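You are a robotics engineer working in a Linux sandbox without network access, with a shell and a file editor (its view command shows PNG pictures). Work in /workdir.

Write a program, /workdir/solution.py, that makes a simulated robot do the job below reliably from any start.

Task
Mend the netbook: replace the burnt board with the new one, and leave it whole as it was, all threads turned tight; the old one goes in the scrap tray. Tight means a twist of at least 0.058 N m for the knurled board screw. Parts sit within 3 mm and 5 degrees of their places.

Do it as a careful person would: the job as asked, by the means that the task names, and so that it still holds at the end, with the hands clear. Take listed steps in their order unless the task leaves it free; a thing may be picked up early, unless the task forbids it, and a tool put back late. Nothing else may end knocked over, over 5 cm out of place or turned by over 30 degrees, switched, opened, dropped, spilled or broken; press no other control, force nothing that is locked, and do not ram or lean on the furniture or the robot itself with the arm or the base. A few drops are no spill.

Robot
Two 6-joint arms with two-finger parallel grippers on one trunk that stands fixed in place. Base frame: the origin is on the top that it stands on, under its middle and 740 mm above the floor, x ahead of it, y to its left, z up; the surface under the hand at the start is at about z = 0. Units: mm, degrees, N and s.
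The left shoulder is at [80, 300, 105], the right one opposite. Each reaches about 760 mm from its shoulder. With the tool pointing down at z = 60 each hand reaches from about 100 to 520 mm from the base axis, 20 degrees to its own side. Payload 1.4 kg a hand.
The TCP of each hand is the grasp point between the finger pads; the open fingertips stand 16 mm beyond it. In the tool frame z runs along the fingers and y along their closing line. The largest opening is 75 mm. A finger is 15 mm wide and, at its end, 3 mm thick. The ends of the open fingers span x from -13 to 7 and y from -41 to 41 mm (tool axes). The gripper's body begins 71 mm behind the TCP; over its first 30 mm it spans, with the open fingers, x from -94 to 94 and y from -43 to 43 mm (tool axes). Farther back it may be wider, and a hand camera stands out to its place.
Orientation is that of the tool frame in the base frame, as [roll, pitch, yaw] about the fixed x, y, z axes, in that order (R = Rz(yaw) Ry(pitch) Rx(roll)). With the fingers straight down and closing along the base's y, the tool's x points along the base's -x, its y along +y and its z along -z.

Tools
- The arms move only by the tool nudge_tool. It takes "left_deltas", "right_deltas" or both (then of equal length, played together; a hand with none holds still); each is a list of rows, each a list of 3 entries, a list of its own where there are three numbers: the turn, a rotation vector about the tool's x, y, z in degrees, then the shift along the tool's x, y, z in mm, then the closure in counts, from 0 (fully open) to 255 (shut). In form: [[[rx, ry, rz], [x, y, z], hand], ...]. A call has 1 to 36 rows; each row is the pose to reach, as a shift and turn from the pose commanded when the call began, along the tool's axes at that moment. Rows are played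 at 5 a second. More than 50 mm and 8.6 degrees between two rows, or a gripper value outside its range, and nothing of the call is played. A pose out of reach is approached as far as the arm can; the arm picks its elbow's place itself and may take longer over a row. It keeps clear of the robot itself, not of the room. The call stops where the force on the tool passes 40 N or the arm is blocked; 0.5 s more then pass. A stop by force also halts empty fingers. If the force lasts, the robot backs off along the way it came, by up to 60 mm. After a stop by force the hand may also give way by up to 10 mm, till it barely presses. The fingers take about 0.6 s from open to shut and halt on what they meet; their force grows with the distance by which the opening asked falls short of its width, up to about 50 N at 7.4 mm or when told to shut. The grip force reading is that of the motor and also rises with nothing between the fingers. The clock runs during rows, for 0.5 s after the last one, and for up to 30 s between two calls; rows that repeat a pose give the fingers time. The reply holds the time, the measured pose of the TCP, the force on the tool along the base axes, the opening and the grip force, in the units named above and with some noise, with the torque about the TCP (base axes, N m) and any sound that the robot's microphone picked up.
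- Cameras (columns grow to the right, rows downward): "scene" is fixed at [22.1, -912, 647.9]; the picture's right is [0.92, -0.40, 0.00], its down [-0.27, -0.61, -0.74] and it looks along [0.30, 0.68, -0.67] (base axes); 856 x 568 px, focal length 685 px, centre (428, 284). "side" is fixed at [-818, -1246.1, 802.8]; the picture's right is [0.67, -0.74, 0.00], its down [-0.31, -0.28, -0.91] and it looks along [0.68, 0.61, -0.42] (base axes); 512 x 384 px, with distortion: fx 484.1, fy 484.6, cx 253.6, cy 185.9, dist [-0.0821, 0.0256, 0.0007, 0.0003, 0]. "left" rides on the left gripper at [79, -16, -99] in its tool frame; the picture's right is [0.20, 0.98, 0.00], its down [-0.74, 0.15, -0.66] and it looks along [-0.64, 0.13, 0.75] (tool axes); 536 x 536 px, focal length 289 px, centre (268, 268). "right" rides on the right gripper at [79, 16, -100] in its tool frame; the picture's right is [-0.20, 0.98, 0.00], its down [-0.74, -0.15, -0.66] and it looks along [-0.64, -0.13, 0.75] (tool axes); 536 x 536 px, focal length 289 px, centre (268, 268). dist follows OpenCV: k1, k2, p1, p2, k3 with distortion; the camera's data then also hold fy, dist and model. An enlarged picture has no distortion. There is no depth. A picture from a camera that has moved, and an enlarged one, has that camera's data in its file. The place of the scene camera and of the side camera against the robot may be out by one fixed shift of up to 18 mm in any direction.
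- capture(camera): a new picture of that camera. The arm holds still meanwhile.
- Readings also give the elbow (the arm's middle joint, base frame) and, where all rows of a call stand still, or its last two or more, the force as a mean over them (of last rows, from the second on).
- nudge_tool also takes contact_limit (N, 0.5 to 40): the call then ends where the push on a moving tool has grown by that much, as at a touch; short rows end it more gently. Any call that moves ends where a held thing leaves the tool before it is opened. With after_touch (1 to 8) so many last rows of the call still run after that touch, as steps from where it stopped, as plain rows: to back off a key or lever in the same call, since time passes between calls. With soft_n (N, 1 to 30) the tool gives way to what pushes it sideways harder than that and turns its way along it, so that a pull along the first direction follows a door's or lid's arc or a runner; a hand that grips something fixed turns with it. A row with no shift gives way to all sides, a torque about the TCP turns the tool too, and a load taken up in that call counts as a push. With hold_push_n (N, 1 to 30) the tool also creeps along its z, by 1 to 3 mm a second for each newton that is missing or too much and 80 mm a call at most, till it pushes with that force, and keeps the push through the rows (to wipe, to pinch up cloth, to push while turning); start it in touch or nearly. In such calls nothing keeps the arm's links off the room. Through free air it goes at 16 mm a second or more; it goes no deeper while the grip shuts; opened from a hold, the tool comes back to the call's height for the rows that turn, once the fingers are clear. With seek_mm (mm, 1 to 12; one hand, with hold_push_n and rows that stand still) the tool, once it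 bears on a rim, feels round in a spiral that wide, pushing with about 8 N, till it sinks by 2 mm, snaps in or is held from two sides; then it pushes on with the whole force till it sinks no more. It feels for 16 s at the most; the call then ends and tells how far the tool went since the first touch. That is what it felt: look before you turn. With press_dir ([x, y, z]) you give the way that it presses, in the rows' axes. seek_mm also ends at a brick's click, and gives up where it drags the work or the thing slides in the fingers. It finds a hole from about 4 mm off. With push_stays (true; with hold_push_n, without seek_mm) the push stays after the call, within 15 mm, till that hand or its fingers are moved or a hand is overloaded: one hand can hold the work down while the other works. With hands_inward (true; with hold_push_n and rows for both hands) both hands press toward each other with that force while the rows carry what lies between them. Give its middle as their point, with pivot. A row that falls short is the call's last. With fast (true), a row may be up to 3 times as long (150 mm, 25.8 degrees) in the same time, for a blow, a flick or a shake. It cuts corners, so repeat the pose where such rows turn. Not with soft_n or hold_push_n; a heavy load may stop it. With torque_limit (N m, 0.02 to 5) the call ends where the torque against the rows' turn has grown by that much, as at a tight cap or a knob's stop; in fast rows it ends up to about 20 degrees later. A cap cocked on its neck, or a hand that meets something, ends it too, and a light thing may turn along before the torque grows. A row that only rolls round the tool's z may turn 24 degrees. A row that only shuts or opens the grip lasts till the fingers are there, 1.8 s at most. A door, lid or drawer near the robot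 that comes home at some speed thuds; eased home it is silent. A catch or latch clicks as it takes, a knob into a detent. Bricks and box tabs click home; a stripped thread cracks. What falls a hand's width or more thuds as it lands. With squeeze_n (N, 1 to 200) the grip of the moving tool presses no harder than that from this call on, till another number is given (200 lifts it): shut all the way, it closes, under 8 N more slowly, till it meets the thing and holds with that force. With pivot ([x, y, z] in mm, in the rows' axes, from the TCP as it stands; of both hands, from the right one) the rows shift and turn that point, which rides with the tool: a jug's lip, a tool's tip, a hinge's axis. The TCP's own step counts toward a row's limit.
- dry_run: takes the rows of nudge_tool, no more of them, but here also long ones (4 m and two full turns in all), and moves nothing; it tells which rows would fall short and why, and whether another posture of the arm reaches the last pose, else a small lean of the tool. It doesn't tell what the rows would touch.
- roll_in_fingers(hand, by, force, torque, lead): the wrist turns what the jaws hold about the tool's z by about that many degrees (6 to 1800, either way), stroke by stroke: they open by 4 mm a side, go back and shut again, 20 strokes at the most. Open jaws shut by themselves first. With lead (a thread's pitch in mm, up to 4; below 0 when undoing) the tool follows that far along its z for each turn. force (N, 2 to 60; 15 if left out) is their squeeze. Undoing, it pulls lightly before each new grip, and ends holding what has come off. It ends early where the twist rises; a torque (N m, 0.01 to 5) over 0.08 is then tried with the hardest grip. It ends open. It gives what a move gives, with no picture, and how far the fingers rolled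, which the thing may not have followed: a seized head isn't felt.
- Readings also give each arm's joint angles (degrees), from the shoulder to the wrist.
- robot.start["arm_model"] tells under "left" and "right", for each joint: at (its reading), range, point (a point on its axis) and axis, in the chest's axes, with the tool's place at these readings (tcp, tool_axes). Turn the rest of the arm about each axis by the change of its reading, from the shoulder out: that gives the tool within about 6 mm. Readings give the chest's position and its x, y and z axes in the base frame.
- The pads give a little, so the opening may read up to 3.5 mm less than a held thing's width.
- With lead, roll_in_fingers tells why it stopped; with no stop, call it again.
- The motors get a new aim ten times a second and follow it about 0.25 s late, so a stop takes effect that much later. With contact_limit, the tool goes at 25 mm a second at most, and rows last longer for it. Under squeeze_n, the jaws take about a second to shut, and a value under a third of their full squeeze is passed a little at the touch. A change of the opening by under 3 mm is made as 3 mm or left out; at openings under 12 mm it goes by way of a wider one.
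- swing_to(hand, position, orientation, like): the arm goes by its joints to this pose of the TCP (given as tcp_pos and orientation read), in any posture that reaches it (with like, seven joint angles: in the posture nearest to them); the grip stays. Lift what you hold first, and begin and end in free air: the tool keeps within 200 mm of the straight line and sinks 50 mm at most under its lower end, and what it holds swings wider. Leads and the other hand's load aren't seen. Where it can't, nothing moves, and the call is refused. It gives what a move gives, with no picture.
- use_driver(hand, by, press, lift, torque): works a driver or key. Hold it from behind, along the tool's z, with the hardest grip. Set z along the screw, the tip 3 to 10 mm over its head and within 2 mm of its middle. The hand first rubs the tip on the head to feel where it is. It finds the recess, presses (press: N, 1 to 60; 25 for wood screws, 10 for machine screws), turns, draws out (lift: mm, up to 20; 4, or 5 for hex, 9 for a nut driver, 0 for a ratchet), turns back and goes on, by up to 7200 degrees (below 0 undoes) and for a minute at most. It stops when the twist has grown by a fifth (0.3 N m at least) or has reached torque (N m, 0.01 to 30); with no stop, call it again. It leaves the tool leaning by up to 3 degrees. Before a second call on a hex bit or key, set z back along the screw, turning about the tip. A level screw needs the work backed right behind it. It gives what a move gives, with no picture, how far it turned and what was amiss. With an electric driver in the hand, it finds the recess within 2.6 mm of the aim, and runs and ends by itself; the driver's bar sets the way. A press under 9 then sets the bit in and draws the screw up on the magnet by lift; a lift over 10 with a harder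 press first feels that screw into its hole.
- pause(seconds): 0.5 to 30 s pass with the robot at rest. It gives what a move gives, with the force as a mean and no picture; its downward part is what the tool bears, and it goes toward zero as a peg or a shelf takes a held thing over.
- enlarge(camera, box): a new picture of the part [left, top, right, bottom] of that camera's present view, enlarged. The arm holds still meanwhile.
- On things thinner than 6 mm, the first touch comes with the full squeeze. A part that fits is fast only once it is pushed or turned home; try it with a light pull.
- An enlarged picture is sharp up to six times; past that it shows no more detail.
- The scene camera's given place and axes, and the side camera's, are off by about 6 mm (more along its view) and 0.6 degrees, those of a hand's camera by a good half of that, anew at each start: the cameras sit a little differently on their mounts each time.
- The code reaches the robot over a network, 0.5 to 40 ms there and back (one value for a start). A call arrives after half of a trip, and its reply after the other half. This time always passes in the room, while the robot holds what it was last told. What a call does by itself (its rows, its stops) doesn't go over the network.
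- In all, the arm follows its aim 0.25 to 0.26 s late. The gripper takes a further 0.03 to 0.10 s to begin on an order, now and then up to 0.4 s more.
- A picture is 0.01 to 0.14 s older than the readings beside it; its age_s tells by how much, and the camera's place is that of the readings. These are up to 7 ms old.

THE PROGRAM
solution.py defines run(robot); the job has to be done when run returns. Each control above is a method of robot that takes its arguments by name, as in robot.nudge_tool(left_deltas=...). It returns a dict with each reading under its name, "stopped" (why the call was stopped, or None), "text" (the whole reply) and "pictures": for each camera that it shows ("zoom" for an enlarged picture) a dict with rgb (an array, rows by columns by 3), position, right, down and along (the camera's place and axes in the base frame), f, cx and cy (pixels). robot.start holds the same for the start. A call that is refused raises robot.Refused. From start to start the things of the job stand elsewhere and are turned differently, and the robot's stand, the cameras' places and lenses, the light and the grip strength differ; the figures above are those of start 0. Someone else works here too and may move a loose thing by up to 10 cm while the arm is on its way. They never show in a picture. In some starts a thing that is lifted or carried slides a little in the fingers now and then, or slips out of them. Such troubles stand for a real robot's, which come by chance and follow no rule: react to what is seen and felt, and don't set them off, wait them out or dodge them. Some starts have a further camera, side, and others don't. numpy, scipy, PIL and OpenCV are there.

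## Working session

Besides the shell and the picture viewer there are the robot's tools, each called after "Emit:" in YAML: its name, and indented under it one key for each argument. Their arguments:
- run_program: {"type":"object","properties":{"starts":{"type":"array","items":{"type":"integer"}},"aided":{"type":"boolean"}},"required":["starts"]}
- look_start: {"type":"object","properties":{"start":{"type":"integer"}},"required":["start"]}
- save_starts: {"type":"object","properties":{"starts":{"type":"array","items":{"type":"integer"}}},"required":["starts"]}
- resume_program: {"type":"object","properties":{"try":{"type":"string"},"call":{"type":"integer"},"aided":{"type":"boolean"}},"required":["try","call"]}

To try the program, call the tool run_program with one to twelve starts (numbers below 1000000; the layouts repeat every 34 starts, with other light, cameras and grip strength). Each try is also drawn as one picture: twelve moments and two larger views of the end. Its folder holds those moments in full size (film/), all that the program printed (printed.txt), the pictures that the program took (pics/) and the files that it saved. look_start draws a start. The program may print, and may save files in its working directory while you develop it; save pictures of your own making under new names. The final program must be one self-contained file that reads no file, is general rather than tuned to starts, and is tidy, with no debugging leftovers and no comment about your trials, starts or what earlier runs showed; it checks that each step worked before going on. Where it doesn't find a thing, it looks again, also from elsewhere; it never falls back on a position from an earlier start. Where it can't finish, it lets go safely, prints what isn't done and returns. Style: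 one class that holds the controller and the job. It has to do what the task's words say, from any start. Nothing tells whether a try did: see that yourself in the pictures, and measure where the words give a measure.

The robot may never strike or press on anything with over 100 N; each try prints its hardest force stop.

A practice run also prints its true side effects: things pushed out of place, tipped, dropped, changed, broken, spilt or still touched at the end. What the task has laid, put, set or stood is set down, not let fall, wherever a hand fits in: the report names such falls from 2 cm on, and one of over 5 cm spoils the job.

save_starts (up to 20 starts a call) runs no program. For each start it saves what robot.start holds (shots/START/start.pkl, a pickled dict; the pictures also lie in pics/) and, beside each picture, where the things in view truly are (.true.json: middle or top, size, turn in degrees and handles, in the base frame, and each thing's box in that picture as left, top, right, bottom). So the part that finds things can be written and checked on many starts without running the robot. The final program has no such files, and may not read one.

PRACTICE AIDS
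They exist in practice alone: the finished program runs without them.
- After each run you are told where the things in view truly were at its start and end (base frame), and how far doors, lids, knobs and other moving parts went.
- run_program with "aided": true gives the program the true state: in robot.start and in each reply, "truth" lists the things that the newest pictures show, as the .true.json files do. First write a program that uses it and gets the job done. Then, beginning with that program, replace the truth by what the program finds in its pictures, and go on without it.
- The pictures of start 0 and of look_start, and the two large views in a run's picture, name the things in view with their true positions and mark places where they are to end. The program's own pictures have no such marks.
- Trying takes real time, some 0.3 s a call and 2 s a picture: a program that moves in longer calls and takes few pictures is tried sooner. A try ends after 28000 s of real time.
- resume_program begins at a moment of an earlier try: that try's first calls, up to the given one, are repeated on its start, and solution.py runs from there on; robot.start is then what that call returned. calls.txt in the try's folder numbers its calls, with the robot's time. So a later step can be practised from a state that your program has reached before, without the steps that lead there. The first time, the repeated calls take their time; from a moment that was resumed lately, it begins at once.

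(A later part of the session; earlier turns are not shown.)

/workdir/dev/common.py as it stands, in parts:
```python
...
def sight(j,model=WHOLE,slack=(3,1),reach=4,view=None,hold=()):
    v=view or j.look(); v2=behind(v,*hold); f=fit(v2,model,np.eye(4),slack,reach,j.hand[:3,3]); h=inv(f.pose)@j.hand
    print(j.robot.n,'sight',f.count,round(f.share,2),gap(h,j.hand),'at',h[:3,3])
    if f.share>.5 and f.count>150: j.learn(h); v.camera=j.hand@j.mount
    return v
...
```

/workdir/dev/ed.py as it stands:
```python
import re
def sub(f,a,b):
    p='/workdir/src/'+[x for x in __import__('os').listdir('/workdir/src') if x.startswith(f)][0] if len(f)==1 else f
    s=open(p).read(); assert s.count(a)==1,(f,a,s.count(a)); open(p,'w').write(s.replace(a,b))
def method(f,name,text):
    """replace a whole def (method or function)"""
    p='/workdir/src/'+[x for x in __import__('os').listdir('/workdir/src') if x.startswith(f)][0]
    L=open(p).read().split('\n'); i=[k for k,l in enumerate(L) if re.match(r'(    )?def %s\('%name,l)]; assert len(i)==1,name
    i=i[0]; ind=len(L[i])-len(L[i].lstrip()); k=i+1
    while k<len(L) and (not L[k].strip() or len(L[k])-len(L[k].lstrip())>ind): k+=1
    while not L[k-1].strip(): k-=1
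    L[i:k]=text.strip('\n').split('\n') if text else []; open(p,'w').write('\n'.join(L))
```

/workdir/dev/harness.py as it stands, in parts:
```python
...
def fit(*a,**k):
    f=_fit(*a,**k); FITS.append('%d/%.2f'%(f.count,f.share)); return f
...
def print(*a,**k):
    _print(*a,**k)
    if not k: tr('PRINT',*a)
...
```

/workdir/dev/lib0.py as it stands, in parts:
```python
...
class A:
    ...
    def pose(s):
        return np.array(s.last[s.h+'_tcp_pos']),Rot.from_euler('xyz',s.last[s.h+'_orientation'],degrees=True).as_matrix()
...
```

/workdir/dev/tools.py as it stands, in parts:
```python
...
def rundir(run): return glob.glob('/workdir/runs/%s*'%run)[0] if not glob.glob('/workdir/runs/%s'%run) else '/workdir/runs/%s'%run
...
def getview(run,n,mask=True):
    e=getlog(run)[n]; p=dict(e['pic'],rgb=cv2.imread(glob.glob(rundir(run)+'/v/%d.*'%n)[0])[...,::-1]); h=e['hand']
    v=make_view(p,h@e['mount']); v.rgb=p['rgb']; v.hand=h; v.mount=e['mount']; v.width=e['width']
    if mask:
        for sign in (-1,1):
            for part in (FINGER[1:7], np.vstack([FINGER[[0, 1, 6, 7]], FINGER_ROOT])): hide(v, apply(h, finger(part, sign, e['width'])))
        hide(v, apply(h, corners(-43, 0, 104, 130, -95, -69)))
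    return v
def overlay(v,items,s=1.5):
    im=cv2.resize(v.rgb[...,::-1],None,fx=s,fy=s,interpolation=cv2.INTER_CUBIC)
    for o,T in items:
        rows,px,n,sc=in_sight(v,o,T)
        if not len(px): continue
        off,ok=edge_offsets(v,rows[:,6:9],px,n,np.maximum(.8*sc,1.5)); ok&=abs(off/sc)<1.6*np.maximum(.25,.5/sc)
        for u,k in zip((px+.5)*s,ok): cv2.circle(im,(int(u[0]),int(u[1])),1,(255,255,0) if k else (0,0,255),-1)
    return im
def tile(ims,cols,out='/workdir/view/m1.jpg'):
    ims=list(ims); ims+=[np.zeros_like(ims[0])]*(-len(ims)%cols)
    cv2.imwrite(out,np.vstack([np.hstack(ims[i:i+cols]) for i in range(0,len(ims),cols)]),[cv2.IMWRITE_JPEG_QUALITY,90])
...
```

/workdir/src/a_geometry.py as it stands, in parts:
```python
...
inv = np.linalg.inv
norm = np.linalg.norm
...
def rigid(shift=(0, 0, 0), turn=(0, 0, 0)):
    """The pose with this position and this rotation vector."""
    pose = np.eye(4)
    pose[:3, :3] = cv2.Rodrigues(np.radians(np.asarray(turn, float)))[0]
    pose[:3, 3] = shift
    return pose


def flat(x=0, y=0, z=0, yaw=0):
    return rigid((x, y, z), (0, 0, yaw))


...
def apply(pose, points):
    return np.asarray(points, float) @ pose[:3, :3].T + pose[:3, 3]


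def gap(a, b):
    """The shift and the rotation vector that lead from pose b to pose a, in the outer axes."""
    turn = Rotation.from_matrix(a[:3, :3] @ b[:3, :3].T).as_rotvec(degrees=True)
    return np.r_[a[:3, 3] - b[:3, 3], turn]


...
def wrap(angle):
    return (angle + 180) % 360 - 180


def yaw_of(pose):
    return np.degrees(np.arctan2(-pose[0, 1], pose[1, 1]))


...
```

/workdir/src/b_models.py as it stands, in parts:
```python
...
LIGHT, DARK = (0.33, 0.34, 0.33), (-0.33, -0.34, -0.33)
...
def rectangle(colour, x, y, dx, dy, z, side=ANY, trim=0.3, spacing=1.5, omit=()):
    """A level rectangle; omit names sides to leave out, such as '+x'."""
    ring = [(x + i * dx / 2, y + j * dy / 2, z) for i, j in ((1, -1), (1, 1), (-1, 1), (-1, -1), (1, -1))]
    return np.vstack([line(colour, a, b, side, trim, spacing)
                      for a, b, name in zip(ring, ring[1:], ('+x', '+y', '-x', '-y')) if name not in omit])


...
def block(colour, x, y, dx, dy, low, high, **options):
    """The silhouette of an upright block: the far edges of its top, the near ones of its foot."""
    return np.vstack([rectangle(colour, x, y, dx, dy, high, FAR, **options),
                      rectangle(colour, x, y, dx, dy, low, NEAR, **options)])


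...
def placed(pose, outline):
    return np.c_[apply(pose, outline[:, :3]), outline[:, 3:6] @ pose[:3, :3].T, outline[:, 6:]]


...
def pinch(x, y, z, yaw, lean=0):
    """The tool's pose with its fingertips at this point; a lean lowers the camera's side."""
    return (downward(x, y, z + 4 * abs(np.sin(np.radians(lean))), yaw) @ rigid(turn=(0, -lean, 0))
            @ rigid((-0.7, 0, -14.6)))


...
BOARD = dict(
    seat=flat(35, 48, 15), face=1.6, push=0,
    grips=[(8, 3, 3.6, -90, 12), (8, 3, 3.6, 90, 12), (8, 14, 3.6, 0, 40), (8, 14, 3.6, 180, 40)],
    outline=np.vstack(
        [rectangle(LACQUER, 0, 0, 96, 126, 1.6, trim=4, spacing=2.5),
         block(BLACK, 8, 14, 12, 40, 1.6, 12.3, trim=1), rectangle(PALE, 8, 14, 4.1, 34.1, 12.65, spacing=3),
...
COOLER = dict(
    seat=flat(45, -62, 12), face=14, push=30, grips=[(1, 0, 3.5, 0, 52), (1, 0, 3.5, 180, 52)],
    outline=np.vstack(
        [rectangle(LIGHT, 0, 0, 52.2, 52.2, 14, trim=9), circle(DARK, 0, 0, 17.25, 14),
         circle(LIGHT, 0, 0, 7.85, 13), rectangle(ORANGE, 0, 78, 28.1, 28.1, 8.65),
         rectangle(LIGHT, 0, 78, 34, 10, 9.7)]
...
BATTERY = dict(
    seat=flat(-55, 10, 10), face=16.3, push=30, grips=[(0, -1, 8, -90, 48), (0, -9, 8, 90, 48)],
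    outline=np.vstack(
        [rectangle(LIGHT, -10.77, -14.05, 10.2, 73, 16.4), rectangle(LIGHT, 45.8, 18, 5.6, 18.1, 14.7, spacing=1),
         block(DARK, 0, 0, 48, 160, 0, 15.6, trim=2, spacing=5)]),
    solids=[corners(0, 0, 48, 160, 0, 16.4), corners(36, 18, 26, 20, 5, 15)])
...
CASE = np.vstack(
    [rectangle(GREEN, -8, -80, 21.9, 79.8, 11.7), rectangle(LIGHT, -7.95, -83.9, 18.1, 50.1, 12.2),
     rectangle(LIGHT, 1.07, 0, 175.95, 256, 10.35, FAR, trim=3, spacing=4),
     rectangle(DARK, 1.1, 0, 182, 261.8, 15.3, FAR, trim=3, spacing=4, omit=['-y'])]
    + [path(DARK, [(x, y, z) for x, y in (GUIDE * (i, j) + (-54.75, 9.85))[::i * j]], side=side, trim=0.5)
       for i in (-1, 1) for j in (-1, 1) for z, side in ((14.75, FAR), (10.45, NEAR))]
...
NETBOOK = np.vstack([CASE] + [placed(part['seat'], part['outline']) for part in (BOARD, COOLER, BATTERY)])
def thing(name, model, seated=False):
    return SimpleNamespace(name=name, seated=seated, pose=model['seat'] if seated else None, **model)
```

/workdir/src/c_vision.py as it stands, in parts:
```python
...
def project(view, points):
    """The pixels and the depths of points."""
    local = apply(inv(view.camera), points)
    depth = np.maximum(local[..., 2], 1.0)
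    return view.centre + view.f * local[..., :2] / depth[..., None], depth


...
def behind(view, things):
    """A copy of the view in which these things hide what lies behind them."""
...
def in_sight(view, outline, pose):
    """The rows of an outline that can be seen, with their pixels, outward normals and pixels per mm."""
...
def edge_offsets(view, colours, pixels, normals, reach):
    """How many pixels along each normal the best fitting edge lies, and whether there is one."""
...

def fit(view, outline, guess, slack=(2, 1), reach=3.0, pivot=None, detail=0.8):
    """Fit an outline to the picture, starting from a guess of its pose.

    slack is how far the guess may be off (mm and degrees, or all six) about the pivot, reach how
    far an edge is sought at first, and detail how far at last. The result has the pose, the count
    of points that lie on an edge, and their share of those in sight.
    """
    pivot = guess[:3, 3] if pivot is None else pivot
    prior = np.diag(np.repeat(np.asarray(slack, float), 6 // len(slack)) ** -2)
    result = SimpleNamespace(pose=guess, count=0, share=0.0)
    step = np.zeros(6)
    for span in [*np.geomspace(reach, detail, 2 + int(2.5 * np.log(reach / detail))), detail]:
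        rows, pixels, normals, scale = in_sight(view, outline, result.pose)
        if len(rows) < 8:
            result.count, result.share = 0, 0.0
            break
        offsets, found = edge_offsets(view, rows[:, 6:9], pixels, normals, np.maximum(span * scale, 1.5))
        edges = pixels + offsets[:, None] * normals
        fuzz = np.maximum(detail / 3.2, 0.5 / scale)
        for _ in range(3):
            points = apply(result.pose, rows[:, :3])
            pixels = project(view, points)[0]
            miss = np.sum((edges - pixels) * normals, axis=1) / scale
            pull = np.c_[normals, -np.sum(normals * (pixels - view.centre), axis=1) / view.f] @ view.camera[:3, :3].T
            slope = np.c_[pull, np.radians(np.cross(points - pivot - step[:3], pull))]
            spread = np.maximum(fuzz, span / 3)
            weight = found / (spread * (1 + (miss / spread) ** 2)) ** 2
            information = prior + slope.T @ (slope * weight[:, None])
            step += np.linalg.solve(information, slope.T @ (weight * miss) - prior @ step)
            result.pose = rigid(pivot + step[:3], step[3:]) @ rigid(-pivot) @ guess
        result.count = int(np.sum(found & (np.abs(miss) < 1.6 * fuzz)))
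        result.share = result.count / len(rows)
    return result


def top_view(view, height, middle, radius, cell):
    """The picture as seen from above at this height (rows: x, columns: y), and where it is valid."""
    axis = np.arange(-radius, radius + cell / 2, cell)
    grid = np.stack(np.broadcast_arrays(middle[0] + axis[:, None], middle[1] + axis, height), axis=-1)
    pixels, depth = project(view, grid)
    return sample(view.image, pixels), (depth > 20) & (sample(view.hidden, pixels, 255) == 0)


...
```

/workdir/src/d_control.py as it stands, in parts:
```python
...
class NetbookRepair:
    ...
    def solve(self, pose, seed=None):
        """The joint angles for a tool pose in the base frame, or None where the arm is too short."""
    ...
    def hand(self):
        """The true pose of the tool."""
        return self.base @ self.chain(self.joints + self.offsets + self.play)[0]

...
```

View /workdir/view/m1.jpg

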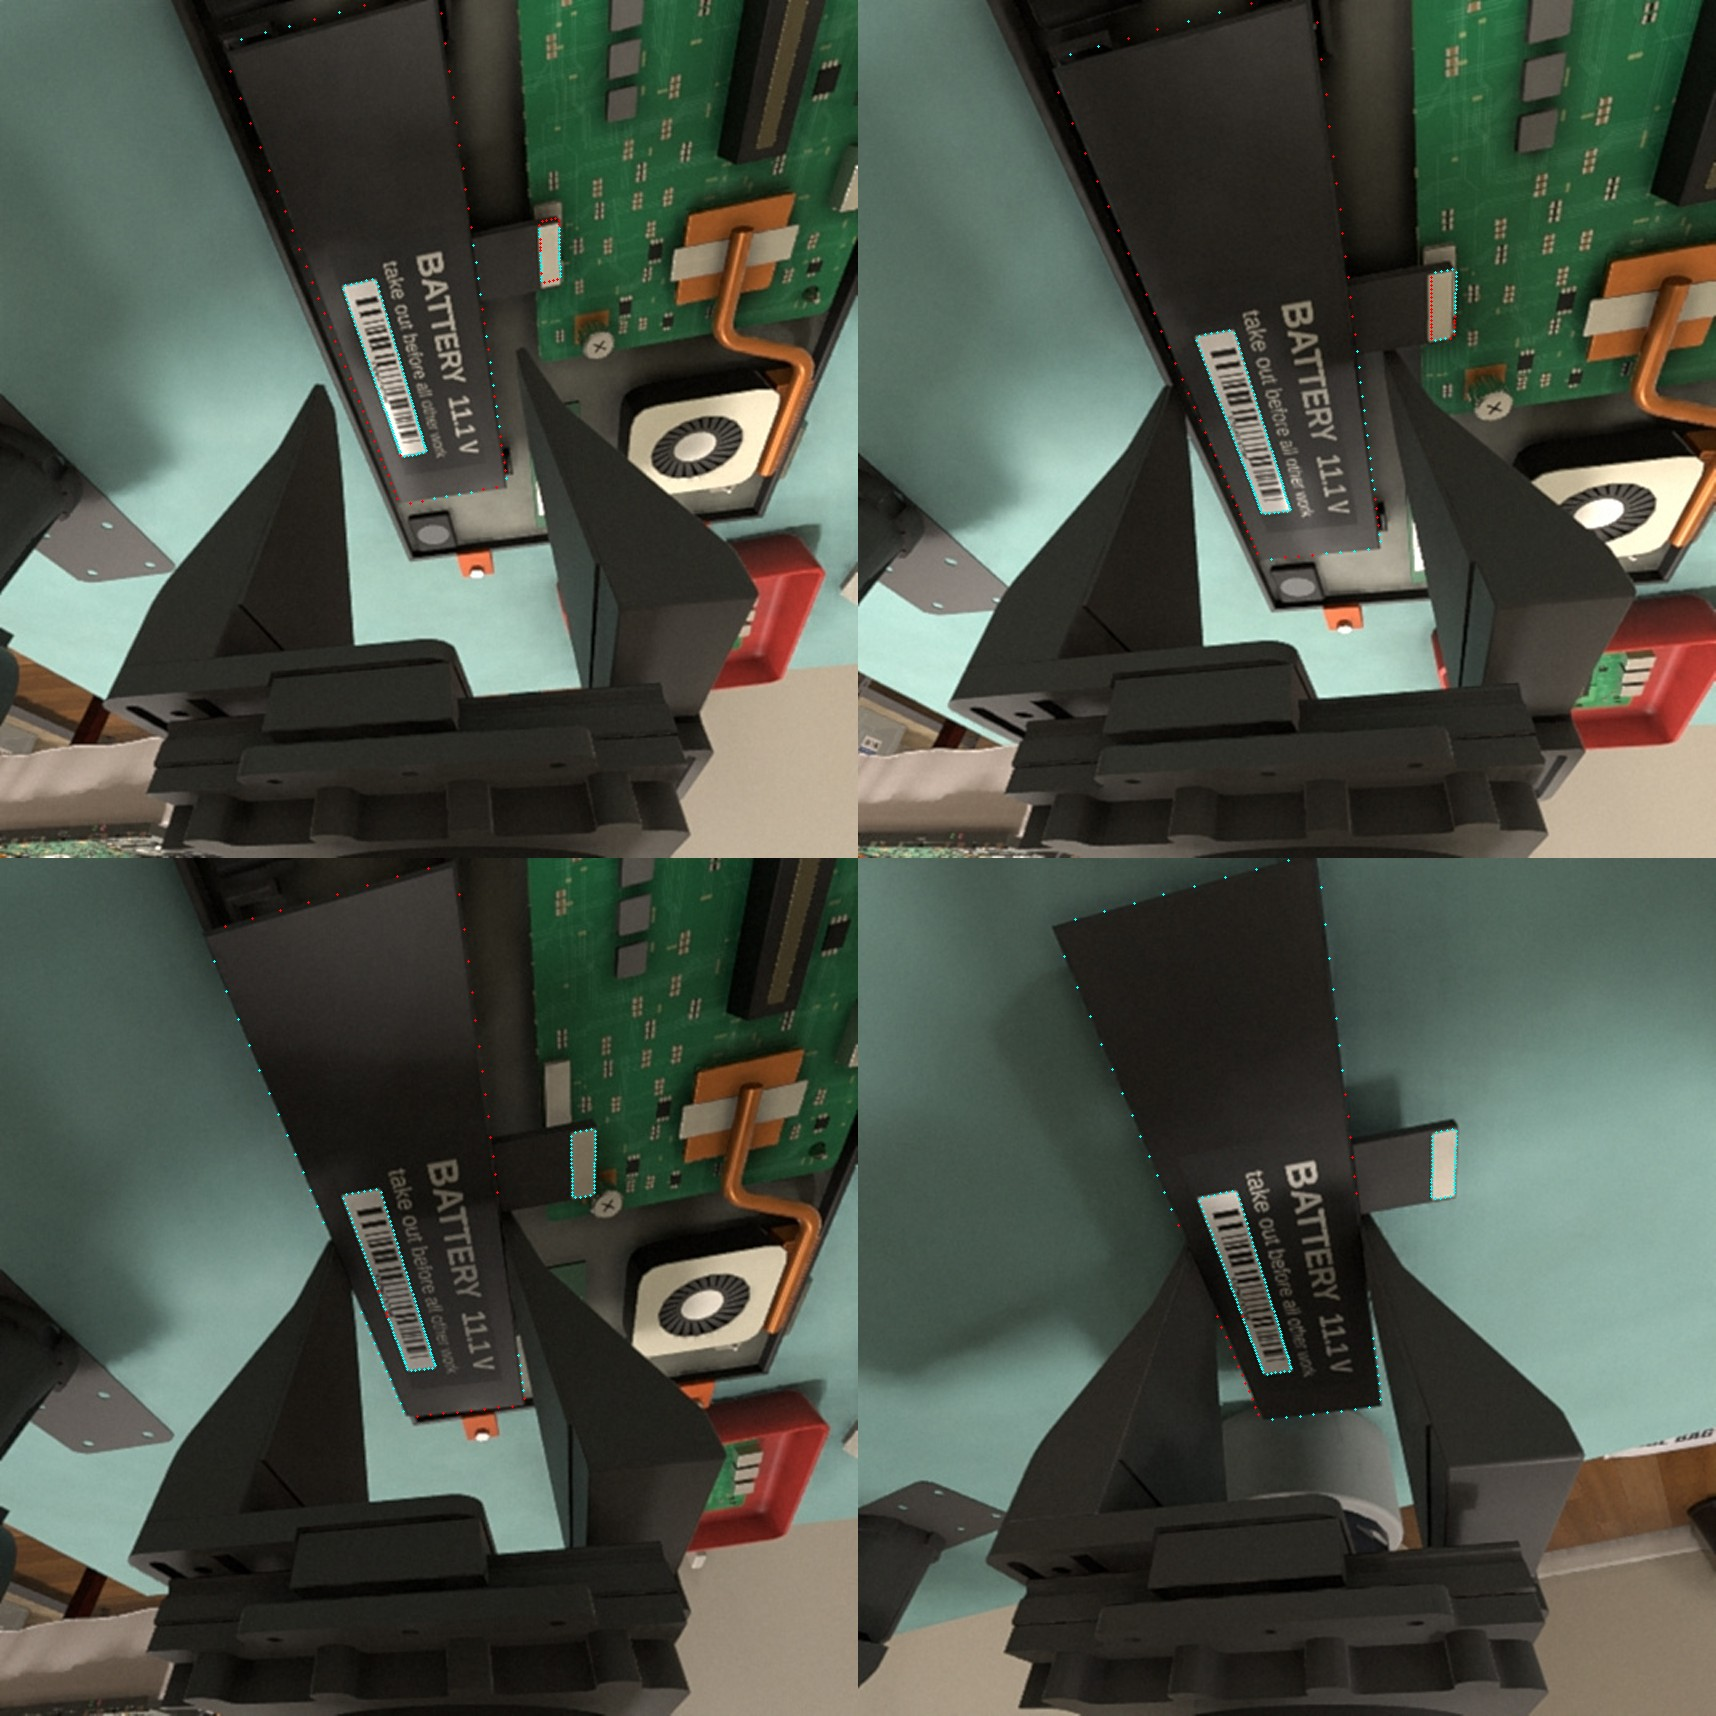

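```bash
cd /workdir; cat >> dev/tools.py <<'E'
import re
def trace_poses(run,what):
    """(n, pose, hand) for each refit of this thing in a trace"""
    out=[]; hands={}
    for l in open(rundir(run)+'/trace.txt'):
        m=re.match(r'(\d+) +take_bearings .* at \[(.*)\]',l)
        if m: hands[int(m[1])]=np.array(m[2].split(),float)
        m=re.match(r'(\d+) +refit %s .* at \[(.*)\]'%what,l)
        if m: p=np.array(m[2].split(),float); out.append((int(m[1]),flat(*p[:3],p[4]),int(m[1]) not in hands))
    return out
E
cat > /tmp/a.py <<'E'
exec(open('/workdir/dev/tools.py').read())
O=BATTERY['outline']; A=O[O[:,6]>0]
for s in (104,105,109,110,112,125):
    run='022_start%d'%s; R={'A':[],'O':[]}; H={'A':[],'O':[]}
    for n,T,first in trace_poses(run,'battery'):
        v=getview(run,n)
        if v.width<49:
            for k,o in (('A',A),('O',O)): H[k].append(np.r_[n,gap(inv(v.hand)@fit(v,o,T,(3,3),4).pose,inv(pinch(0,-1,8,-90 if wrap(yaw_of(v.hand)-yaw_of(T))<0 else 90)))])
        elif norm(T[:3,3]-[-55,10,10])<4:
            f=fit(behind(v,[thing('b',BATTERY,True)]),NETBOOK,np.eye(4),(3,1.5),5,v.hand[:3,3]); v.camera=inv(f.pose)@v.camera
            for k,o in (('A',A),('O',O)): R[k].append(gap(fit(v,o,T,(3,3),4).pose,BATTERY['seat']))
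    for k in R:
        h=np.array(H[k]); h=h[h[:,0]>300]
        print(s,k,'seat',np.mean(R[k],0),np.std(R[k],0),'held',h[:,4:].mean(0),h[:,4:].std(0))
E
python3 /tmp/a.py
```

```text
104 A seat [0.1  0.38 0.32 0.07 0.11 0.14] [0.18 0.47 0.63 0.35 0.4  0.14] held [-0.24 -0.1  -0.2 ] [0.44 0.34 0.18]
104 O seat [0.06 0.6  0.52 0.24 0.58 0.11] [0.23 0.51 0.7  0.3  0.71 0.16] held [ 0.43 -0.04 -0.21] [1.18 0.63 0.26]
105 A seat [ 0.07 -0.03 -0.07 -0.06  0.1  -0.02] [0.04 0.06 0.1  0.04 0.06 0.02] held [0.61 0.27 0.04] [0.98 0.27 0.12]
105 O seat [ 0.05  0.01 -0.09  0.06  0.21 -0.02] [0.04 0.07 0.12 0.06 0.07 0.05] held [0.92 0.2  0.02] [1.34 0.31 0.11]
109 A seat [ 0.08  0.11  0.24  0.1   0.18 -0.11] [0.18 0.06 0.15 0.05 0.38 0.15] held [ 0.03 -0.19 -0.15] [0.54 0.29 0.06]
109 O seat [ 0.06  0.09  0.12  0.15  0.29 -0.12] [0.06 0.09 0.18 0.09 0.25 0.17] held [-0.22 -0.33 -0.19] [0.19 0.11 0.03]
110 A seat [ 0.01 -0.14 -0.36 -0.11 -0.06 -0.06] [0.11 0.11 0.24 0.07 0.07 0.11] held [ 0.15  0.16 -0.02] [0.08 0.06 0.01]
110 O seat [-0.04 -0.08 -0.31  0.01  0.14 -0.08] [0.15 0.13 0.32 0.05 0.09 0.12] held [ 0.11  0.15 -0.03] [0.11 0.06 0.03]
112 A seat [-0.11  0.27  0.46  0.21  0.41 -0.09] [0.28 0.43 0.6  0.33 0.25 0.18] held [ 0.69 -0.28 -0.13] [0.76 0.41 0.14]
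112 O seat [-0.14  0.68  0.84  0.35  1.26 -0.07] [0.31 0.46 0.71 0.36 1.37 0.17] held [ 1.1  -0.37 -0.18] [1.41 0.42 0.15]
125 A seat [-0.02 -0.04 -0.3  -0.07  0.06 -0.06] [0.12 0.08 0.24 0.09 0.12 0.1 ] held [ 0.02 -1.27 -0.09] [0.11 0.71 0.01]
125 O seat [-0.01 -0.02 -0.27 -0.03  0.06 -0.04] [0.12 0.09 0.24 0.12 0.18 0.11] held [-0.02 -1.28 -0.09] [0.15 0.65 0.02]
```

```bash
cd /workdir; cat > /tmp/a.py <<'E'
exec(open('/workdir/dev/tools.py').read())
src=open('/workdir/src/c_vision.py').read(); src=src[src.index('def fit('):src.index('def top_view')]
src=src.replace('def fit(','def fit7(').replace("np.diag(np.repeat(np.asarray(slack, float), 6 // len(slack)) ** -2)","np.diag(np.r_[np.repeat(np.asarray(slack, float), 6 // len(slack)),0.3] ** -2)").replace("step = np.zeros(6)","step = np.zeros(7)")
src=src.replace("miss = np.sum((edges - pixels) * normals, axis=1) / scale","glare=rows[:,6:9].sum(1)/scale; miss = np.sum((edges - pixels) * normals, axis=1) / scale-glare*step[6]").replace("pull))]","pull)),glare]").replace("step[3:])","step[3:6])").replace("    return result","    result.g=step[6]\n    return result")
exec(src)
O=BATTERY['outline']; A=O[O[:,6]>0]
NB=np.vstack([CASE]+[placed(p['seat'],p['outline']) for p in (BOARD,COOLER)])
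for s in (104,105,109,110,112,125):
    run='022_start%d'%s
    for phase in (0,1):
      for name,F in (('6',fit),('7',fit7)):
        R=[]
        for n,T,first in trace_poses(run,'battery'):
            if (n>300)!=phase or norm(T[:3,3]-[-55,10,10])>4: continue
            v=getview(run,n)
            if v.width<49: continue
            f=F(behind(v,[thing('b',BATTERY,True)]),NB,np.eye(4),(3,1.5),5,v.hand[:3,3]); v.camera=inv(f.pose)@v.camera
            b=F(v,A,T,(3,3),4); R.append(np.r_[gap(b.pose,BATTERY['seat']),getattr(f,'g',0),getattr(b,'g',0)])
        print(s,phase,name,len(R),np.median(R,0),np.std(R,0)[:6])
E
python3 /tmp/a.py
```

```text
104 0 6 3 [ 0.05  0.06  0.02 -0.05  0.15  0.03  0.    0.  ] [0.02 0.05 0.05 0.04 0.07 0.02]
104 0 7 3 [-0.01 -0.02 -0.21  0.12  0.09 -0.04  0.17  0.25] [0.03 0.04 0.05 0.02 0.06 0.02]
104 1 6 17 [ 0.02  0.16 -0.02 -0.09  0.14  0.14  0.    0.  ] [0.2  0.49 0.66 0.37 0.43 0.14]
104 1 7 17 [-0.03  0.05 -0.28  0.05  0.06  0.2   0.15  0.26] [0.1  0.34 0.53 0.25 0.13 0.13]
105 0 6 3 [ 0.04 -0.01 -0.11 -0.08  0.15 -0.01  0.    0.  ] [0.   0.03 0.04 0.02 0.03 0.01]
105 0 7 3 [ 0.02 -0.02 -0.22  0.06  0.07 -0.04  0.1   0.17] [0.01 0.04 0.04 0.03 0.03 0.01]
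105 1 6 2 [ 0.12 -0.04  0.02 -0.06  0.03 -0.04  0.    0.  ] [0.01 0.09 0.11 0.06 0.05 0.01]
105 1 7 2 [ 0.02 -0.09 -0.21  0.13  0.22 -0.1   0.08  0.2 ] [0.09 0.14 0.24 0.06 0.12 0.02]
109 0 6 3 [-0.01  0.04  0.09  0.07  0.27 -0.    0.    0.  ] [0.01 0.06 0.07 0.03 0.06 0.03]
109 0 7 3 [ 0.    0.   -0.06  0.17  0.19 -0.03  0.13  0.22] [0.01 0.04 0.03 0.04 0.03 0.02]
109 1 6 2 [ 0.23  0.16  0.4   0.16 -0.02 -0.26  0.    0.  ] [0.2  0.02 0.02 0.01 0.54 0.13]
109 1 7 2 [-0.1  -0.07 -0.25  0.22  0.51 -0.42  0.12  0.24] [0.15 0.15 0.38 0.06 0.19 0.02]
110 0 6 3 [ 0.09 -0.06 -0.2  -0.05 -0.    0.03  0.    0.  ] [0.01 0.03 0.03 0.01 0.06 0.02]
110 0 7 3 [ 0.07 -0.05 -0.24  0.03 -0.01  0.01  0.02  0.09] [0.01 0.03 0.03 0.02 0.08 0.02]
110 1 6 2 [-0.11 -0.27 -0.63 -0.19 -0.1  -0.19  0.    0.  ] [0.1  0.02 0.14 0.02 0.06 0.04]
110 1 7 2 [-0.2  -0.34 -0.8  -0.1   0.05 -0.23  0.05  0.1 ] [0.17 0.07 0.25 0.07 0.05 0.01]
112 0 6 5 [-0.05  0.11  0.11  0.03  0.4   0.02  0.    0.  ] [0.05 0.07 0.13 0.07 0.3  0.03]
112 0 7 5 [ 0.   -0.04 -0.16  0.14  0.12 -0.03  0.23  0.32] [0.01 0.05 0.07 0.05 0.05 0.01]
112 1 6 6 [-0.1   0.09  0.57  0.32  0.47 -0.2   0.    0.  ] [0.36 0.55 0.73 0.4  0.18 0.21]
112 1 7 6 [-0.07 -0.09 -0.23  0.17  0.1  -0.19  0.23  0.33] [0.34 0.42 0.73 0.32 0.12 0.16]
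125 0 6 5 [ 0.05 -0.04 -0.21 -0.04 -0.02 -0.    0.    0.  ] [0.01 0.02 0.03 0.03 0.05 0.02]
125 0 7 5 [ 0.04 -0.04 -0.25  0.   -0.03 -0.02  0.03  0.07] [0.01 0.02 0.03 0.04 0.05 0.02]
125 1 6 2 [-0.19 -0.03 -0.53 -0.15  0.23 -0.2   0.    0.  ] [0.11 0.15 0.36 0.15 0.09 0.06]
125 1 7 2 [-0.25 -0.09 -0.71 -0.13  0.25 -0.23  0.02  0.09] [0.18 0.18 0.42 0.22 0.06 0.04]
```

```bash
cd /workdir; cat > dev/trouble.sh <<'E'
#!/bin/bash
# trouble.sh run pattern before after
grep -B${3:-6} -A${4:-2} "PRINT.*$2" /workdir/runs/$1/trace.txt | sed -e 's/  */ /g; s/\[ /[/g; s/take_bearings/tb/; s/ lag \[[^]]*\]//' | cut -c1-150
E
chmod +x dev/trouble.sh; dev/trouble.sh 022_start105 "new board" 8 4; dev/trouble.sh 022_start112 "new board" 6 4;  dev/trouble.sh 022_start109 "new board" 12 3
```

```text
383 refit burnt board 286/0.73 [-0.13 -0.37 -0.98 -0.13 0.39 -0.15] at [46.31 -256.7 7.71 0.82 180. ]
384 refit scrap tray 116/1.00 [-0.25 0.5 -1.2 0.32 0.72 0.04] at [44.53 -255.41 3.42 0.85 -0.02]
384 ## checkpoint after scrapping the burnt board t 486.6
384 ==== fitting the new board
385 travel [-91.46 -253.14 110. 0. -60.13] miss [0.74 -0.11 3.35] F [3.0, -5.1, 1.5]
387 spot new board True 273/0.85 350/0.77 273/0.85 350/0.77 273/0.85 350/0.77 [-94.18 -244.47 4.58 1.05 0.1 ]
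388 travel [-86.18 -241.82 54.73 1.05 -89.9 ] miss [-2.23 -0.44 -0.48] F [1.2, -1.2, 1.4]
389 refit FAILED the new board is not where it was last seen ['13/0.03', '29/0.07']
389 PRINT Trouble in fitting the new board: the new board is not where it was last seen.
390 travel [-89.15 -253.11 110. 0. -59.82] miss [-1.22 1.88 0.36] F [-2.3, 2.4, -1.7]
392 spot new board True 364/0.81 272/0.84 135/0.30 364/0.81 272/0.84 363/0.80 [-166.95 -271.77 5.33 0.91 5.15]
393 travel [-163.92 -281.3 110. 0. -72.38] miss [-0.06 0.96 0.85] F [1.1, -4.3, 1.3]
394 spot new board True 333/0.74 333/0.74 333/0.74 135/0.30 333/0.74 333/0.74 [-167.44 -272.53 6.26 1.24 5.14]
409 ## checkpoint after scrapping the burnt board t 516.1
409 ==== fitting the new board
410 travel [-280.76 -289.2 110. 0. -90.06] miss [2.09 0.16 1.28] F [-0.3, -4.2, 1.9]
412 spot new board True 386/0.85 144/0.32 386/0.85 386/0.85 386/0.85 386/0.85 [-278.73 -279.89 4.28 1.19 90.53]
413 travel [-280.84 -271.64 54.39 1.19 0.54] miss [-0.46 0.68 -1.4 ] F [0.1, 0.0, 2.1]
414 refit FAILED the new board is not where it was last seen ['12/0.03', '22/0.05']
414 PRINT Trouble in fitting the new board: the new board is not where it was last seen.
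415 travel [-278.65 -289.89 110. 0. -89.58] miss [1.2 0.96 0.38] F [0.6, 3.8, -1.7]
417 spot new board True 39/0.11 46/0.13 9/0.02 234/0.84 234/0.84 234/0.84 [-346.44 -208.57 4.79 1.18 85.27]
418 travel [-350. -217.91 110. 0. -110.88] miss [0.38 0.28 0.06] F [-0.6, -2.1, 0.2]
419 spot new board True 375/0.83 375/0.83 149/0.33 375/0.83 122/0.27 375/0.83 [-347.36 -208.82 4.75 1.41 85.22]
594 refit new board 269/0.74 [0. -0.01 0. -0.02 -0.01 0. ] at [36.34 47.91 22.98 0.46 -0.38]
594 tb 154/0.58 [-0.52 0.87 -0.13 -0.01 -0.24 0.13] at [43.7 51.96 40.05 0.85 -90.19]
596 refit new board 269/0.74 [-0.02 -0. -0.03 0.02 0.02 -0.03] at [36.3 47.24 22.66 0.42 -0.47]
596 tb 144/0.56 [-0.21 0.72 0.05 -0.08 -0.04 0.21] at [43.96 51.08 39.97 0.73 -90.18]
598 refit new board 266/0.73 [-0.02 -0.03 -0.04 -0.02 0.01 -0.02] at [34.44 47.84 23.09 0.43 -0.04]
598 tb 166/0.56 [0.3 -0.04 0.03 0.08 0.13 -0.08] at [42.84 51. 40.32 0.36 -90.03]
598 line_up calls 11 [0.14 0.16 -0.05 0.09 -0.52 0.13]
605 press (4, 14) calls 7 [-0.6 -0.22 -7.54] F [1.4, 1.1, 7.8] over 2.4 False
606 refit new board 269/0.74 [0.15 0.01 0.1 -0.49 -0.53 0.01] at [34.25 47.65 15.69 0.48 -0.12]
606 tb 165/0.62 [0.67 -0.51 0.17 0.47 0.3 -0.46] at [42.91 50.27 32.95 0.72 -90.49]
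610 tb 203/0.55 [-0.22 -2.99 -0.15 0.78 -0.08 -0.67] at [43.33 46.11 60.37 1.33 -91.24]
610 refit new board 299/0.76 [0.09 -2.44 -0.44 0.85 -0.76 -0.61] at [35.01 44.91 15.83 0.97 -1.18]
610 PRINT Trouble in fitting the new board: the new board does not sit in its place.
611 travel [44.71 47.33 110. 0. 14.04] miss [-1.13 0.81 0.09] F [0.4, -0.3, 1.9]
613 spot new board True 390/0.87 139/0.32 156/0.35 390/0.87 128/0.30 390/0.87 [34.68 48.34 15.2 0.47 -0.36]
614 travel [42.56 50.53 65.46 0.47 -90.36] miss [1.19 1.03 0.59] F [1.0, 0.5, -0.1]
--
630 refit new board 267/0.73 [-0.01 -0. -0.07 0.13 0.01 -0.03] at [34.67 47.94 22.15 0.16 -0.08]
630 tb 168/0.54 [-0.53 -0.23 0.59 -0.39 -0.47 0.2 ] at [42.14 49.51 39.16 0.32 -89.93]
632 refit new board 264/0.72 [-0.02 0.01 -0.01 0.01 -0.03 -0.01] at [34.88 47.25 22.29 0.3 -0.09]
632 tb 165/0.59 [-0.03 -1.94 0.52 0.27 -0.19 -0.13] at [42.8 47.19 39.28 0.07 -90.26]
634 refit new board 264/0.73 [-0.05 -0.03 -0.04 -0.04 0.04 -0.04] at [35.93 47.46 22.8 0.09 0.05]
634 tb 151/0.57 [0.2 -1.29 -0.82 -0.33 0.13 0.11] at [44.13 48.01 38.48 0.39 -89.84]
636 refit new board 264/0.72 [0.04 0.02 0.06 -0.04 -0.02 0.03] at [34.66 46.99 22.3 0.22 0.39]
636 tb 164/0.57 [0.35 -0.11 0.09 0.32 -0.03 -0.44] at [42.97 48.79 38.83 0.3 -90.08]
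636 line_up calls 9 [0.02 1.01 0.61 -0.11 0.1 0.04]
643 press (4, 14) calls 7 [-1.1 -0.72 -7.41] F [0.8, -0.4, 8.8] over 1.6 False
644 refit new board 269/0.74 [0.07 -0.03 -0.05 -0.02 -0.38 -0.05] at [33.95 46.24 14.93 0.4 -0.2 ]
644 tb 176/0.66 [0.56 -0.09 0.65 0.07 0.25 0.01] at [42.43 47.97 32.06 0.54 -90.16]
644 PRINT Trouble in fitting the new board: the new board did not go home.
645 travel [43.03 49.82 56.44 0.67 -89.98] miss [0.09 0.21 0.45] F [-4.4, -0.3, -1.2]
646 refit new board 271/0.74 [-0.06 -0.03 -0.12 0. -0.06 -0.04] at [34.75 47.78 39.47 0.26 -0.21]
646 tb 175/0.55 [-0.09 -1.5 -0.02 0.02 -0.19 -0.06] at [42.86 48.11 55.96 0.79 -90.2 ]
```

```bash
cd /workdir; cat > /tmp/a.py <<'E'
exec(open('/workdir/dev/tools.py').read())
ims=[]
for n,T in ((598,flat(34.4,47.8,23)),(610,flat(35,48,15))):
    v=getview('022_start109',n); b=thing('b',BOARD); b.pose=fit(v,b.outline,T,(3,1.5),5).pose; v=behind(v,[b])
    f=fit(v,CASE,np.eye(4),(1.5,.7),4,v.hand[:3,3]); ims.append(overlay(v,[(CASE,f.pose)],1.7))
tile(ims,2)
E
python3 /tmp/a.py
```

```text
(no output)
```

View /workdir/view/m1.jpg

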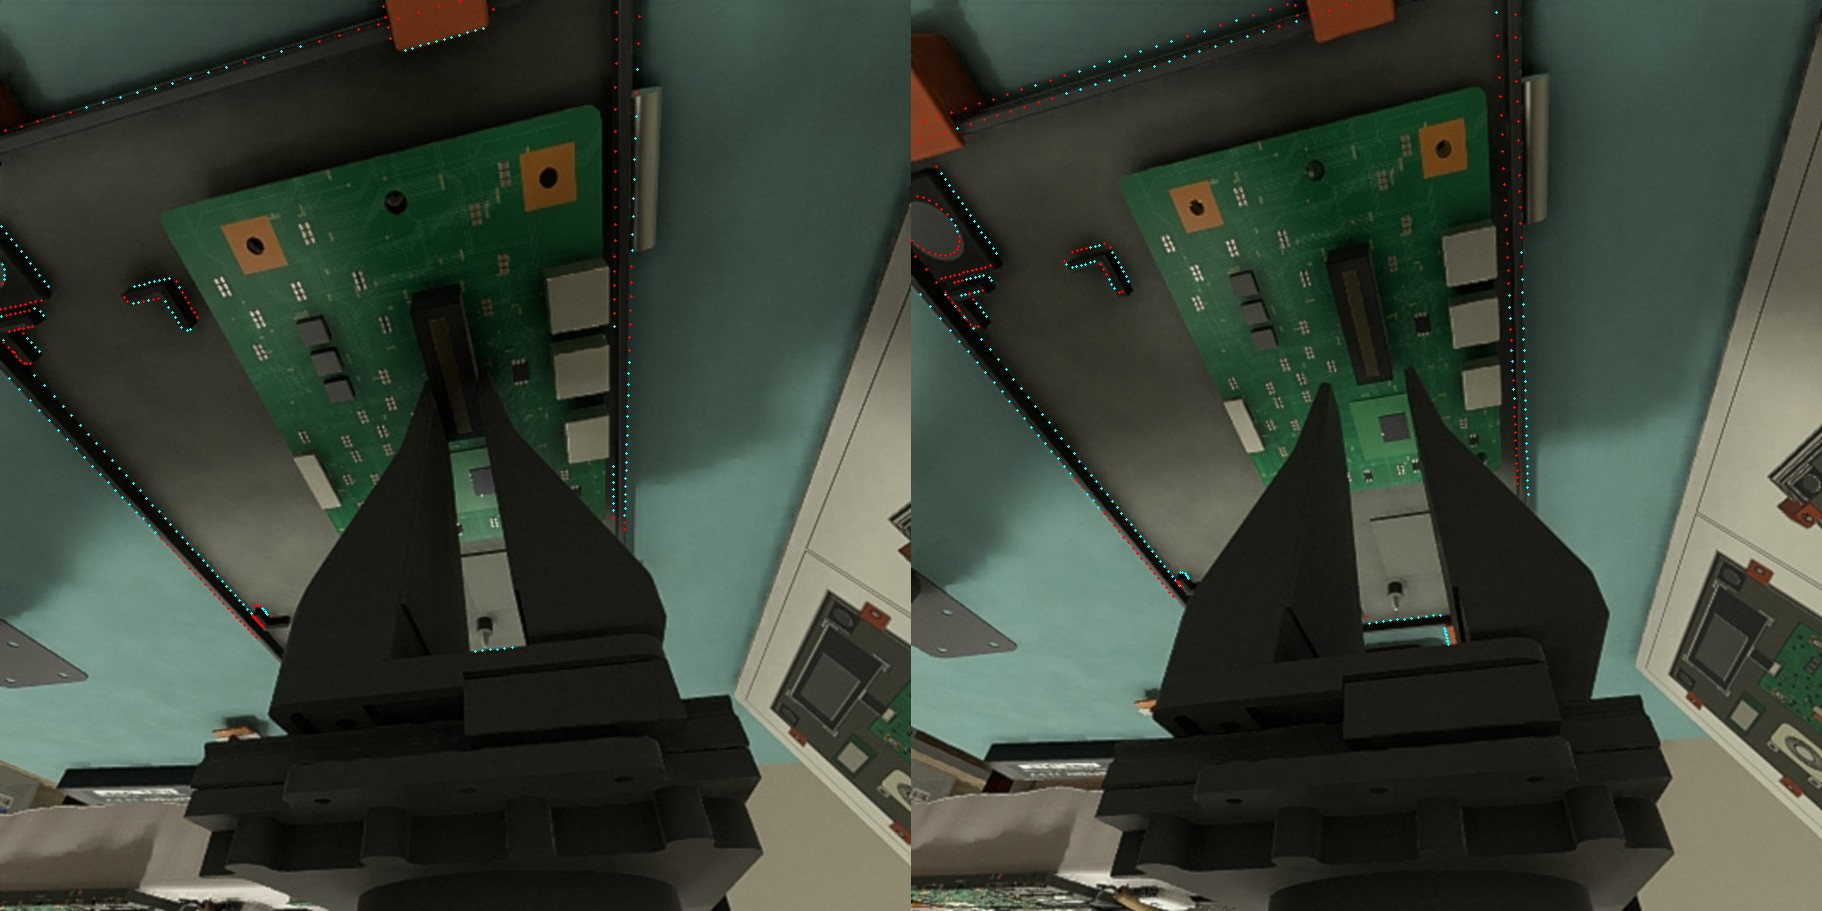

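```bash
cd /workdir; cat > /tmp/e.py <<'E'
exec(open('/workdir/dev/ed.py').read())
method('c','fit','''
def fit(view, outline, guess, slack=(2, 1), reach=3.0, pivot=None, detail=0.8):
    """Fit an outline to the picture, starting from a guess of its pose.

    slack is how far the guess may be off (mm and degrees, or all six) about the pivot, reach how
    far an edge is sought at first, and detail how far at last. A seventh unknown is the glare that
    widens what is bright. The result has the pose, the count of points that lie on an edge, and
    their share of those in sight.
    """
    pivot = guess[:3, 3] if pivot is None else pivot
    prior = np.diag(np.r_[np.repeat(slack, 6 // len(slack)), 0.15] ** -2)
    result = SimpleNamespace(pose=guess, count=0, share=0.0)
    step = np.zeros(7)
    for span in [*np.geomspace(reach, detail, 2 + int(2.5 * np.log(reach / detail))), detail]:
        rows, pixels, normals, scale = in_sight(view, outline, result.pose)
        if len(rows) < 8:
            result.count, result.share = 0, 0.0
            break
        offsets, found = edge_offsets(view, rows[:, 6:9], pixels, normals, np.maximum(span * scale, 1.5))
        edges = pixels + offsets[:, None] * normals
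        fuzz = np.maximum(detail / 3.2, 0.5 / scale)
        glare = rows[:, 6:9].sum(axis=1) / scale
        for _ in range(3):
            points = apply(result.pose, rows[:, :3])
            pixels = project(view, points)[0]
            miss = np.sum((edges - pixels) * normals, axis=1) / scale - glare * step[6]
            pull = np.c_[normals, -np.sum(normals * (pixels - view.centre), axis=1) / view.f] @ view.camera[:3, :3].T
            slope = np.c_[pull, np.radians(np.cross(points - pivot - step[:3], pull)), glare]
            spread = np.maximum(fuzz, span / 3)
            weight = found / (spread * (1 + (miss / spread) ** 2)) ** 2
            information = prior + slope.T @ (slope * weight[:, None])
            step += np.linalg.solve(information, slope.T @ (weight * miss) - prior @ step)
            result.pose = rigid(pivot + step[:3], step[3:6]) @ rigid(-pivot) @ guess
        result.count = int(np.sum(found & (np.abs(miss) < 1.6 * fuzz)))
        result.share = result.count / len(rows)
    return result
''')
sub('b',"""        [rectangle(LIGHT, -10.77, -14.05, 10.2, 73, 16.4), rectangle(LIGHT, 45.8, 18, 5.6, 18.1, 14.7, spacing=1),
         block(DARK, 0, 0, 48, 160, 0, 15.6, trim=2, spacing=5)]),""","""        [rectangle(LIGHT, -10.77, -14.05, 10.2, 73, 16.2), rectangle(LIGHT, 45.8, 18, 5.6, 18.1, 14.5, spacing=0.7)]),""")
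E
python3 /tmp/e.py; cat > /tmp/a.py <<'E'
exec(open('/workdir/dev/tools.py').read())
ims=[]
for s in (109,104,112,125):
  run='022_start%d'%s; k=0
  for n,T,first in trace_poses(run,'new board'):
    if norm(T[:3,3]-[35,48,15])>12: continue
    k+=1
    if k%2 and s!=109: continue
    v=getview(run,n); b=thing('b',BOARD); b.pose=fit(v,b.outline,T,(3,1.5),5).pose; v=behind(v,[b]); p=v.hand[:3,3]
    f0=fit(v,CASE,np.eye(4),(1.5,.7),4,p)
    F=[fit(v,CASE,flat(x,y),(1.5,.7),r,p) for x in (-1.5,0,1.5) for y in (-1.5,0,1.5) for r in (1.5,2.5)]; f=max(F,key=lambda f:f.count)
    print(s,n,f0.count,gap(inv(f0.pose)@b.pose,b.seat)[:3],'|',F[8].count,f.count,'%.2f'%f.share,gap(inv(f.pose)@b.pose,b.seat))
    if (s,n) in ((109,598),(109,610)): ims.append(overlay(v,[(CASE,f.pose)],1.7))
tile(ims,2)
E
python3 /tmp/a.py
```

```text
109 588 174 [-0.79 -1.65  9.48] | 170 173 0.53 [-0.78 -1.68  9.5   0.04  0.16  0.17]
109 590 160 [ 0.12 -1.42  8.22] | 157 167 0.59 [ 0.31 -3.45  7.86  0.16  0.18 -0.06]
109 592 167 [-0.53  0.1   7.19] | 173 175 0.57 [-0.64 -2.03  7.89 -0.12 -0.48 -0.06]
109 594 162 [0.74 0.69 7.77] | 147 164 0.59 [ 0.78  0.71  7.79 -0.47 -0.54 -0.27]
109 596 144 [ 1.12 -0.12  7.73] | 154 160 0.60 [ 1.52 -2.66  8.04  0.19 -0.44 -0.8 ]
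109 598 167 [-0.36 -0.24  8.11] | 167 177 0.61 [ 0.09 -2.75  8.29  0.26  0.59 -0.56]
109 606 171 [-0.21 -0.19  0.58] | 170 175 0.64 [-0.38 -2.87  0.94  0.02  0.16 -0.64]
109 610 210 [-0.   -3.08  0.78] | 216 216 0.56 [ 0.08 -0.15  0.15  0.21 -0.1  -0.51]
109 615 439 [-0.1  -0.03  0.3 ] | 439 454 0.68 [-0.09 -0.71  0.09  0.2  -0.21 -0.67]
109 617 330 [-0.24 -0.8   0.06] | 328 330 0.69 [-0.23 -0.8   0.06  0.19 -0.27 -0.66]
109 619 150 [-0.27 -0.25 -0.01] | 151 152 0.64 [-0.32 -2.89  0.11 -0.07 -0.15 -0.72]
109 621 146 [-0.3  -0.21  0.29] | 144 154 0.63 [-0.42 -2.86  0.51 -0.09 -0.42 -0.68]
109 628 170 [-0.44 -0.35  9.73] | 170 170 0.52 [-0.44 -0.35  9.73 -0.16  0.02 -0.14]
109 630 169 [-0.75 -0.45  7.84] | 162 181 0.64 [-0.35 -2.98  7.6  -0.12 -0.12 -0.19]
109 632 171 [-0.14 -2.65  7.72] | 157 171 0.60 [-0.13 -2.66  7.71 -0.14 -0.31 -0.23]
109 634 153 [ 1.06 -1.94  6.97] | 152 154 0.57 [ 1.05 -1.95  6.99 -0.48  0.08  0.17]
109 636 159 [-0.19 -1.02  7.54] | 166 167 0.57 [ 0.01 -1.01  7.16  0.13 -0.01 -0.07]
109 644 177 [-0.65 -1.92  0.45] | 177 178 0.66 [-0.64 -1.92  0.42 -0.06 -0.07 -0.26]
109 648 163 [ 0.15 -1.5  10.07] | 163 165 0.55 [ 0.14 -1.49 10.08 -0.07 -0.11 -0.14]
109 650 157 [ 0.26 -0.36  8.03] | 160 171 0.61 [ 0.32 -2.48  7.96 -0.1  -0.42  0.16]
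109 658 171 [-0.1   0.66  0.28] | 167 175 0.66 [-0.07 -2.03  0.25  0.04 -0.11  0.11]
109 662 222 [0.76 0.12 0.04] | 222 226 0.55 [ 0.8   0.82 -0.07  0.13 -0.03  0.01]
109 1098 468 [0.25 0.05 0.46] | 468 470 0.74 [ 0.26  0.04  0.46 -0.09 -1.58  0.45]
104 434 184 [-0.4  -0.25  7.25] | 184 186 0.69 [-0.39 -0.39  7.28  0.03  0.1  -0.22]
104 445 257 [ 0.51 -0.41  0.04] | 257 261 0.75 [ 0.49 -0.42  0.06 -0.   -0.11 -0.15]
112 436 187 [-0.76  0.03  7.49] | 187 187 0.61 [-0.76  0.03  7.49 -0.18  0.13  0.06]
112 447 211 [ 0.89  0.8  -0.  ] | 214 231 0.62 [ 0.84 -0.01  0.28  0.39 -0.2  -0.18]
125 392 203 [-0.94 -0.23  6.62] | 203 204 0.74 [-0.93 -0.19  6.6  -0.2   0.3  -0.16]
125 403 201 [ 0.26 -0.83  0.15] | 201 201 0.73 [ 0.27 -0.79  0.13 -0.04 -0.08  0.05]
125 845 490 [ 0.44 -0.79  0.54] | 490 492 0.75 [ 0.45 -0.77  0.53  0.24 -1.21  0.13]
```

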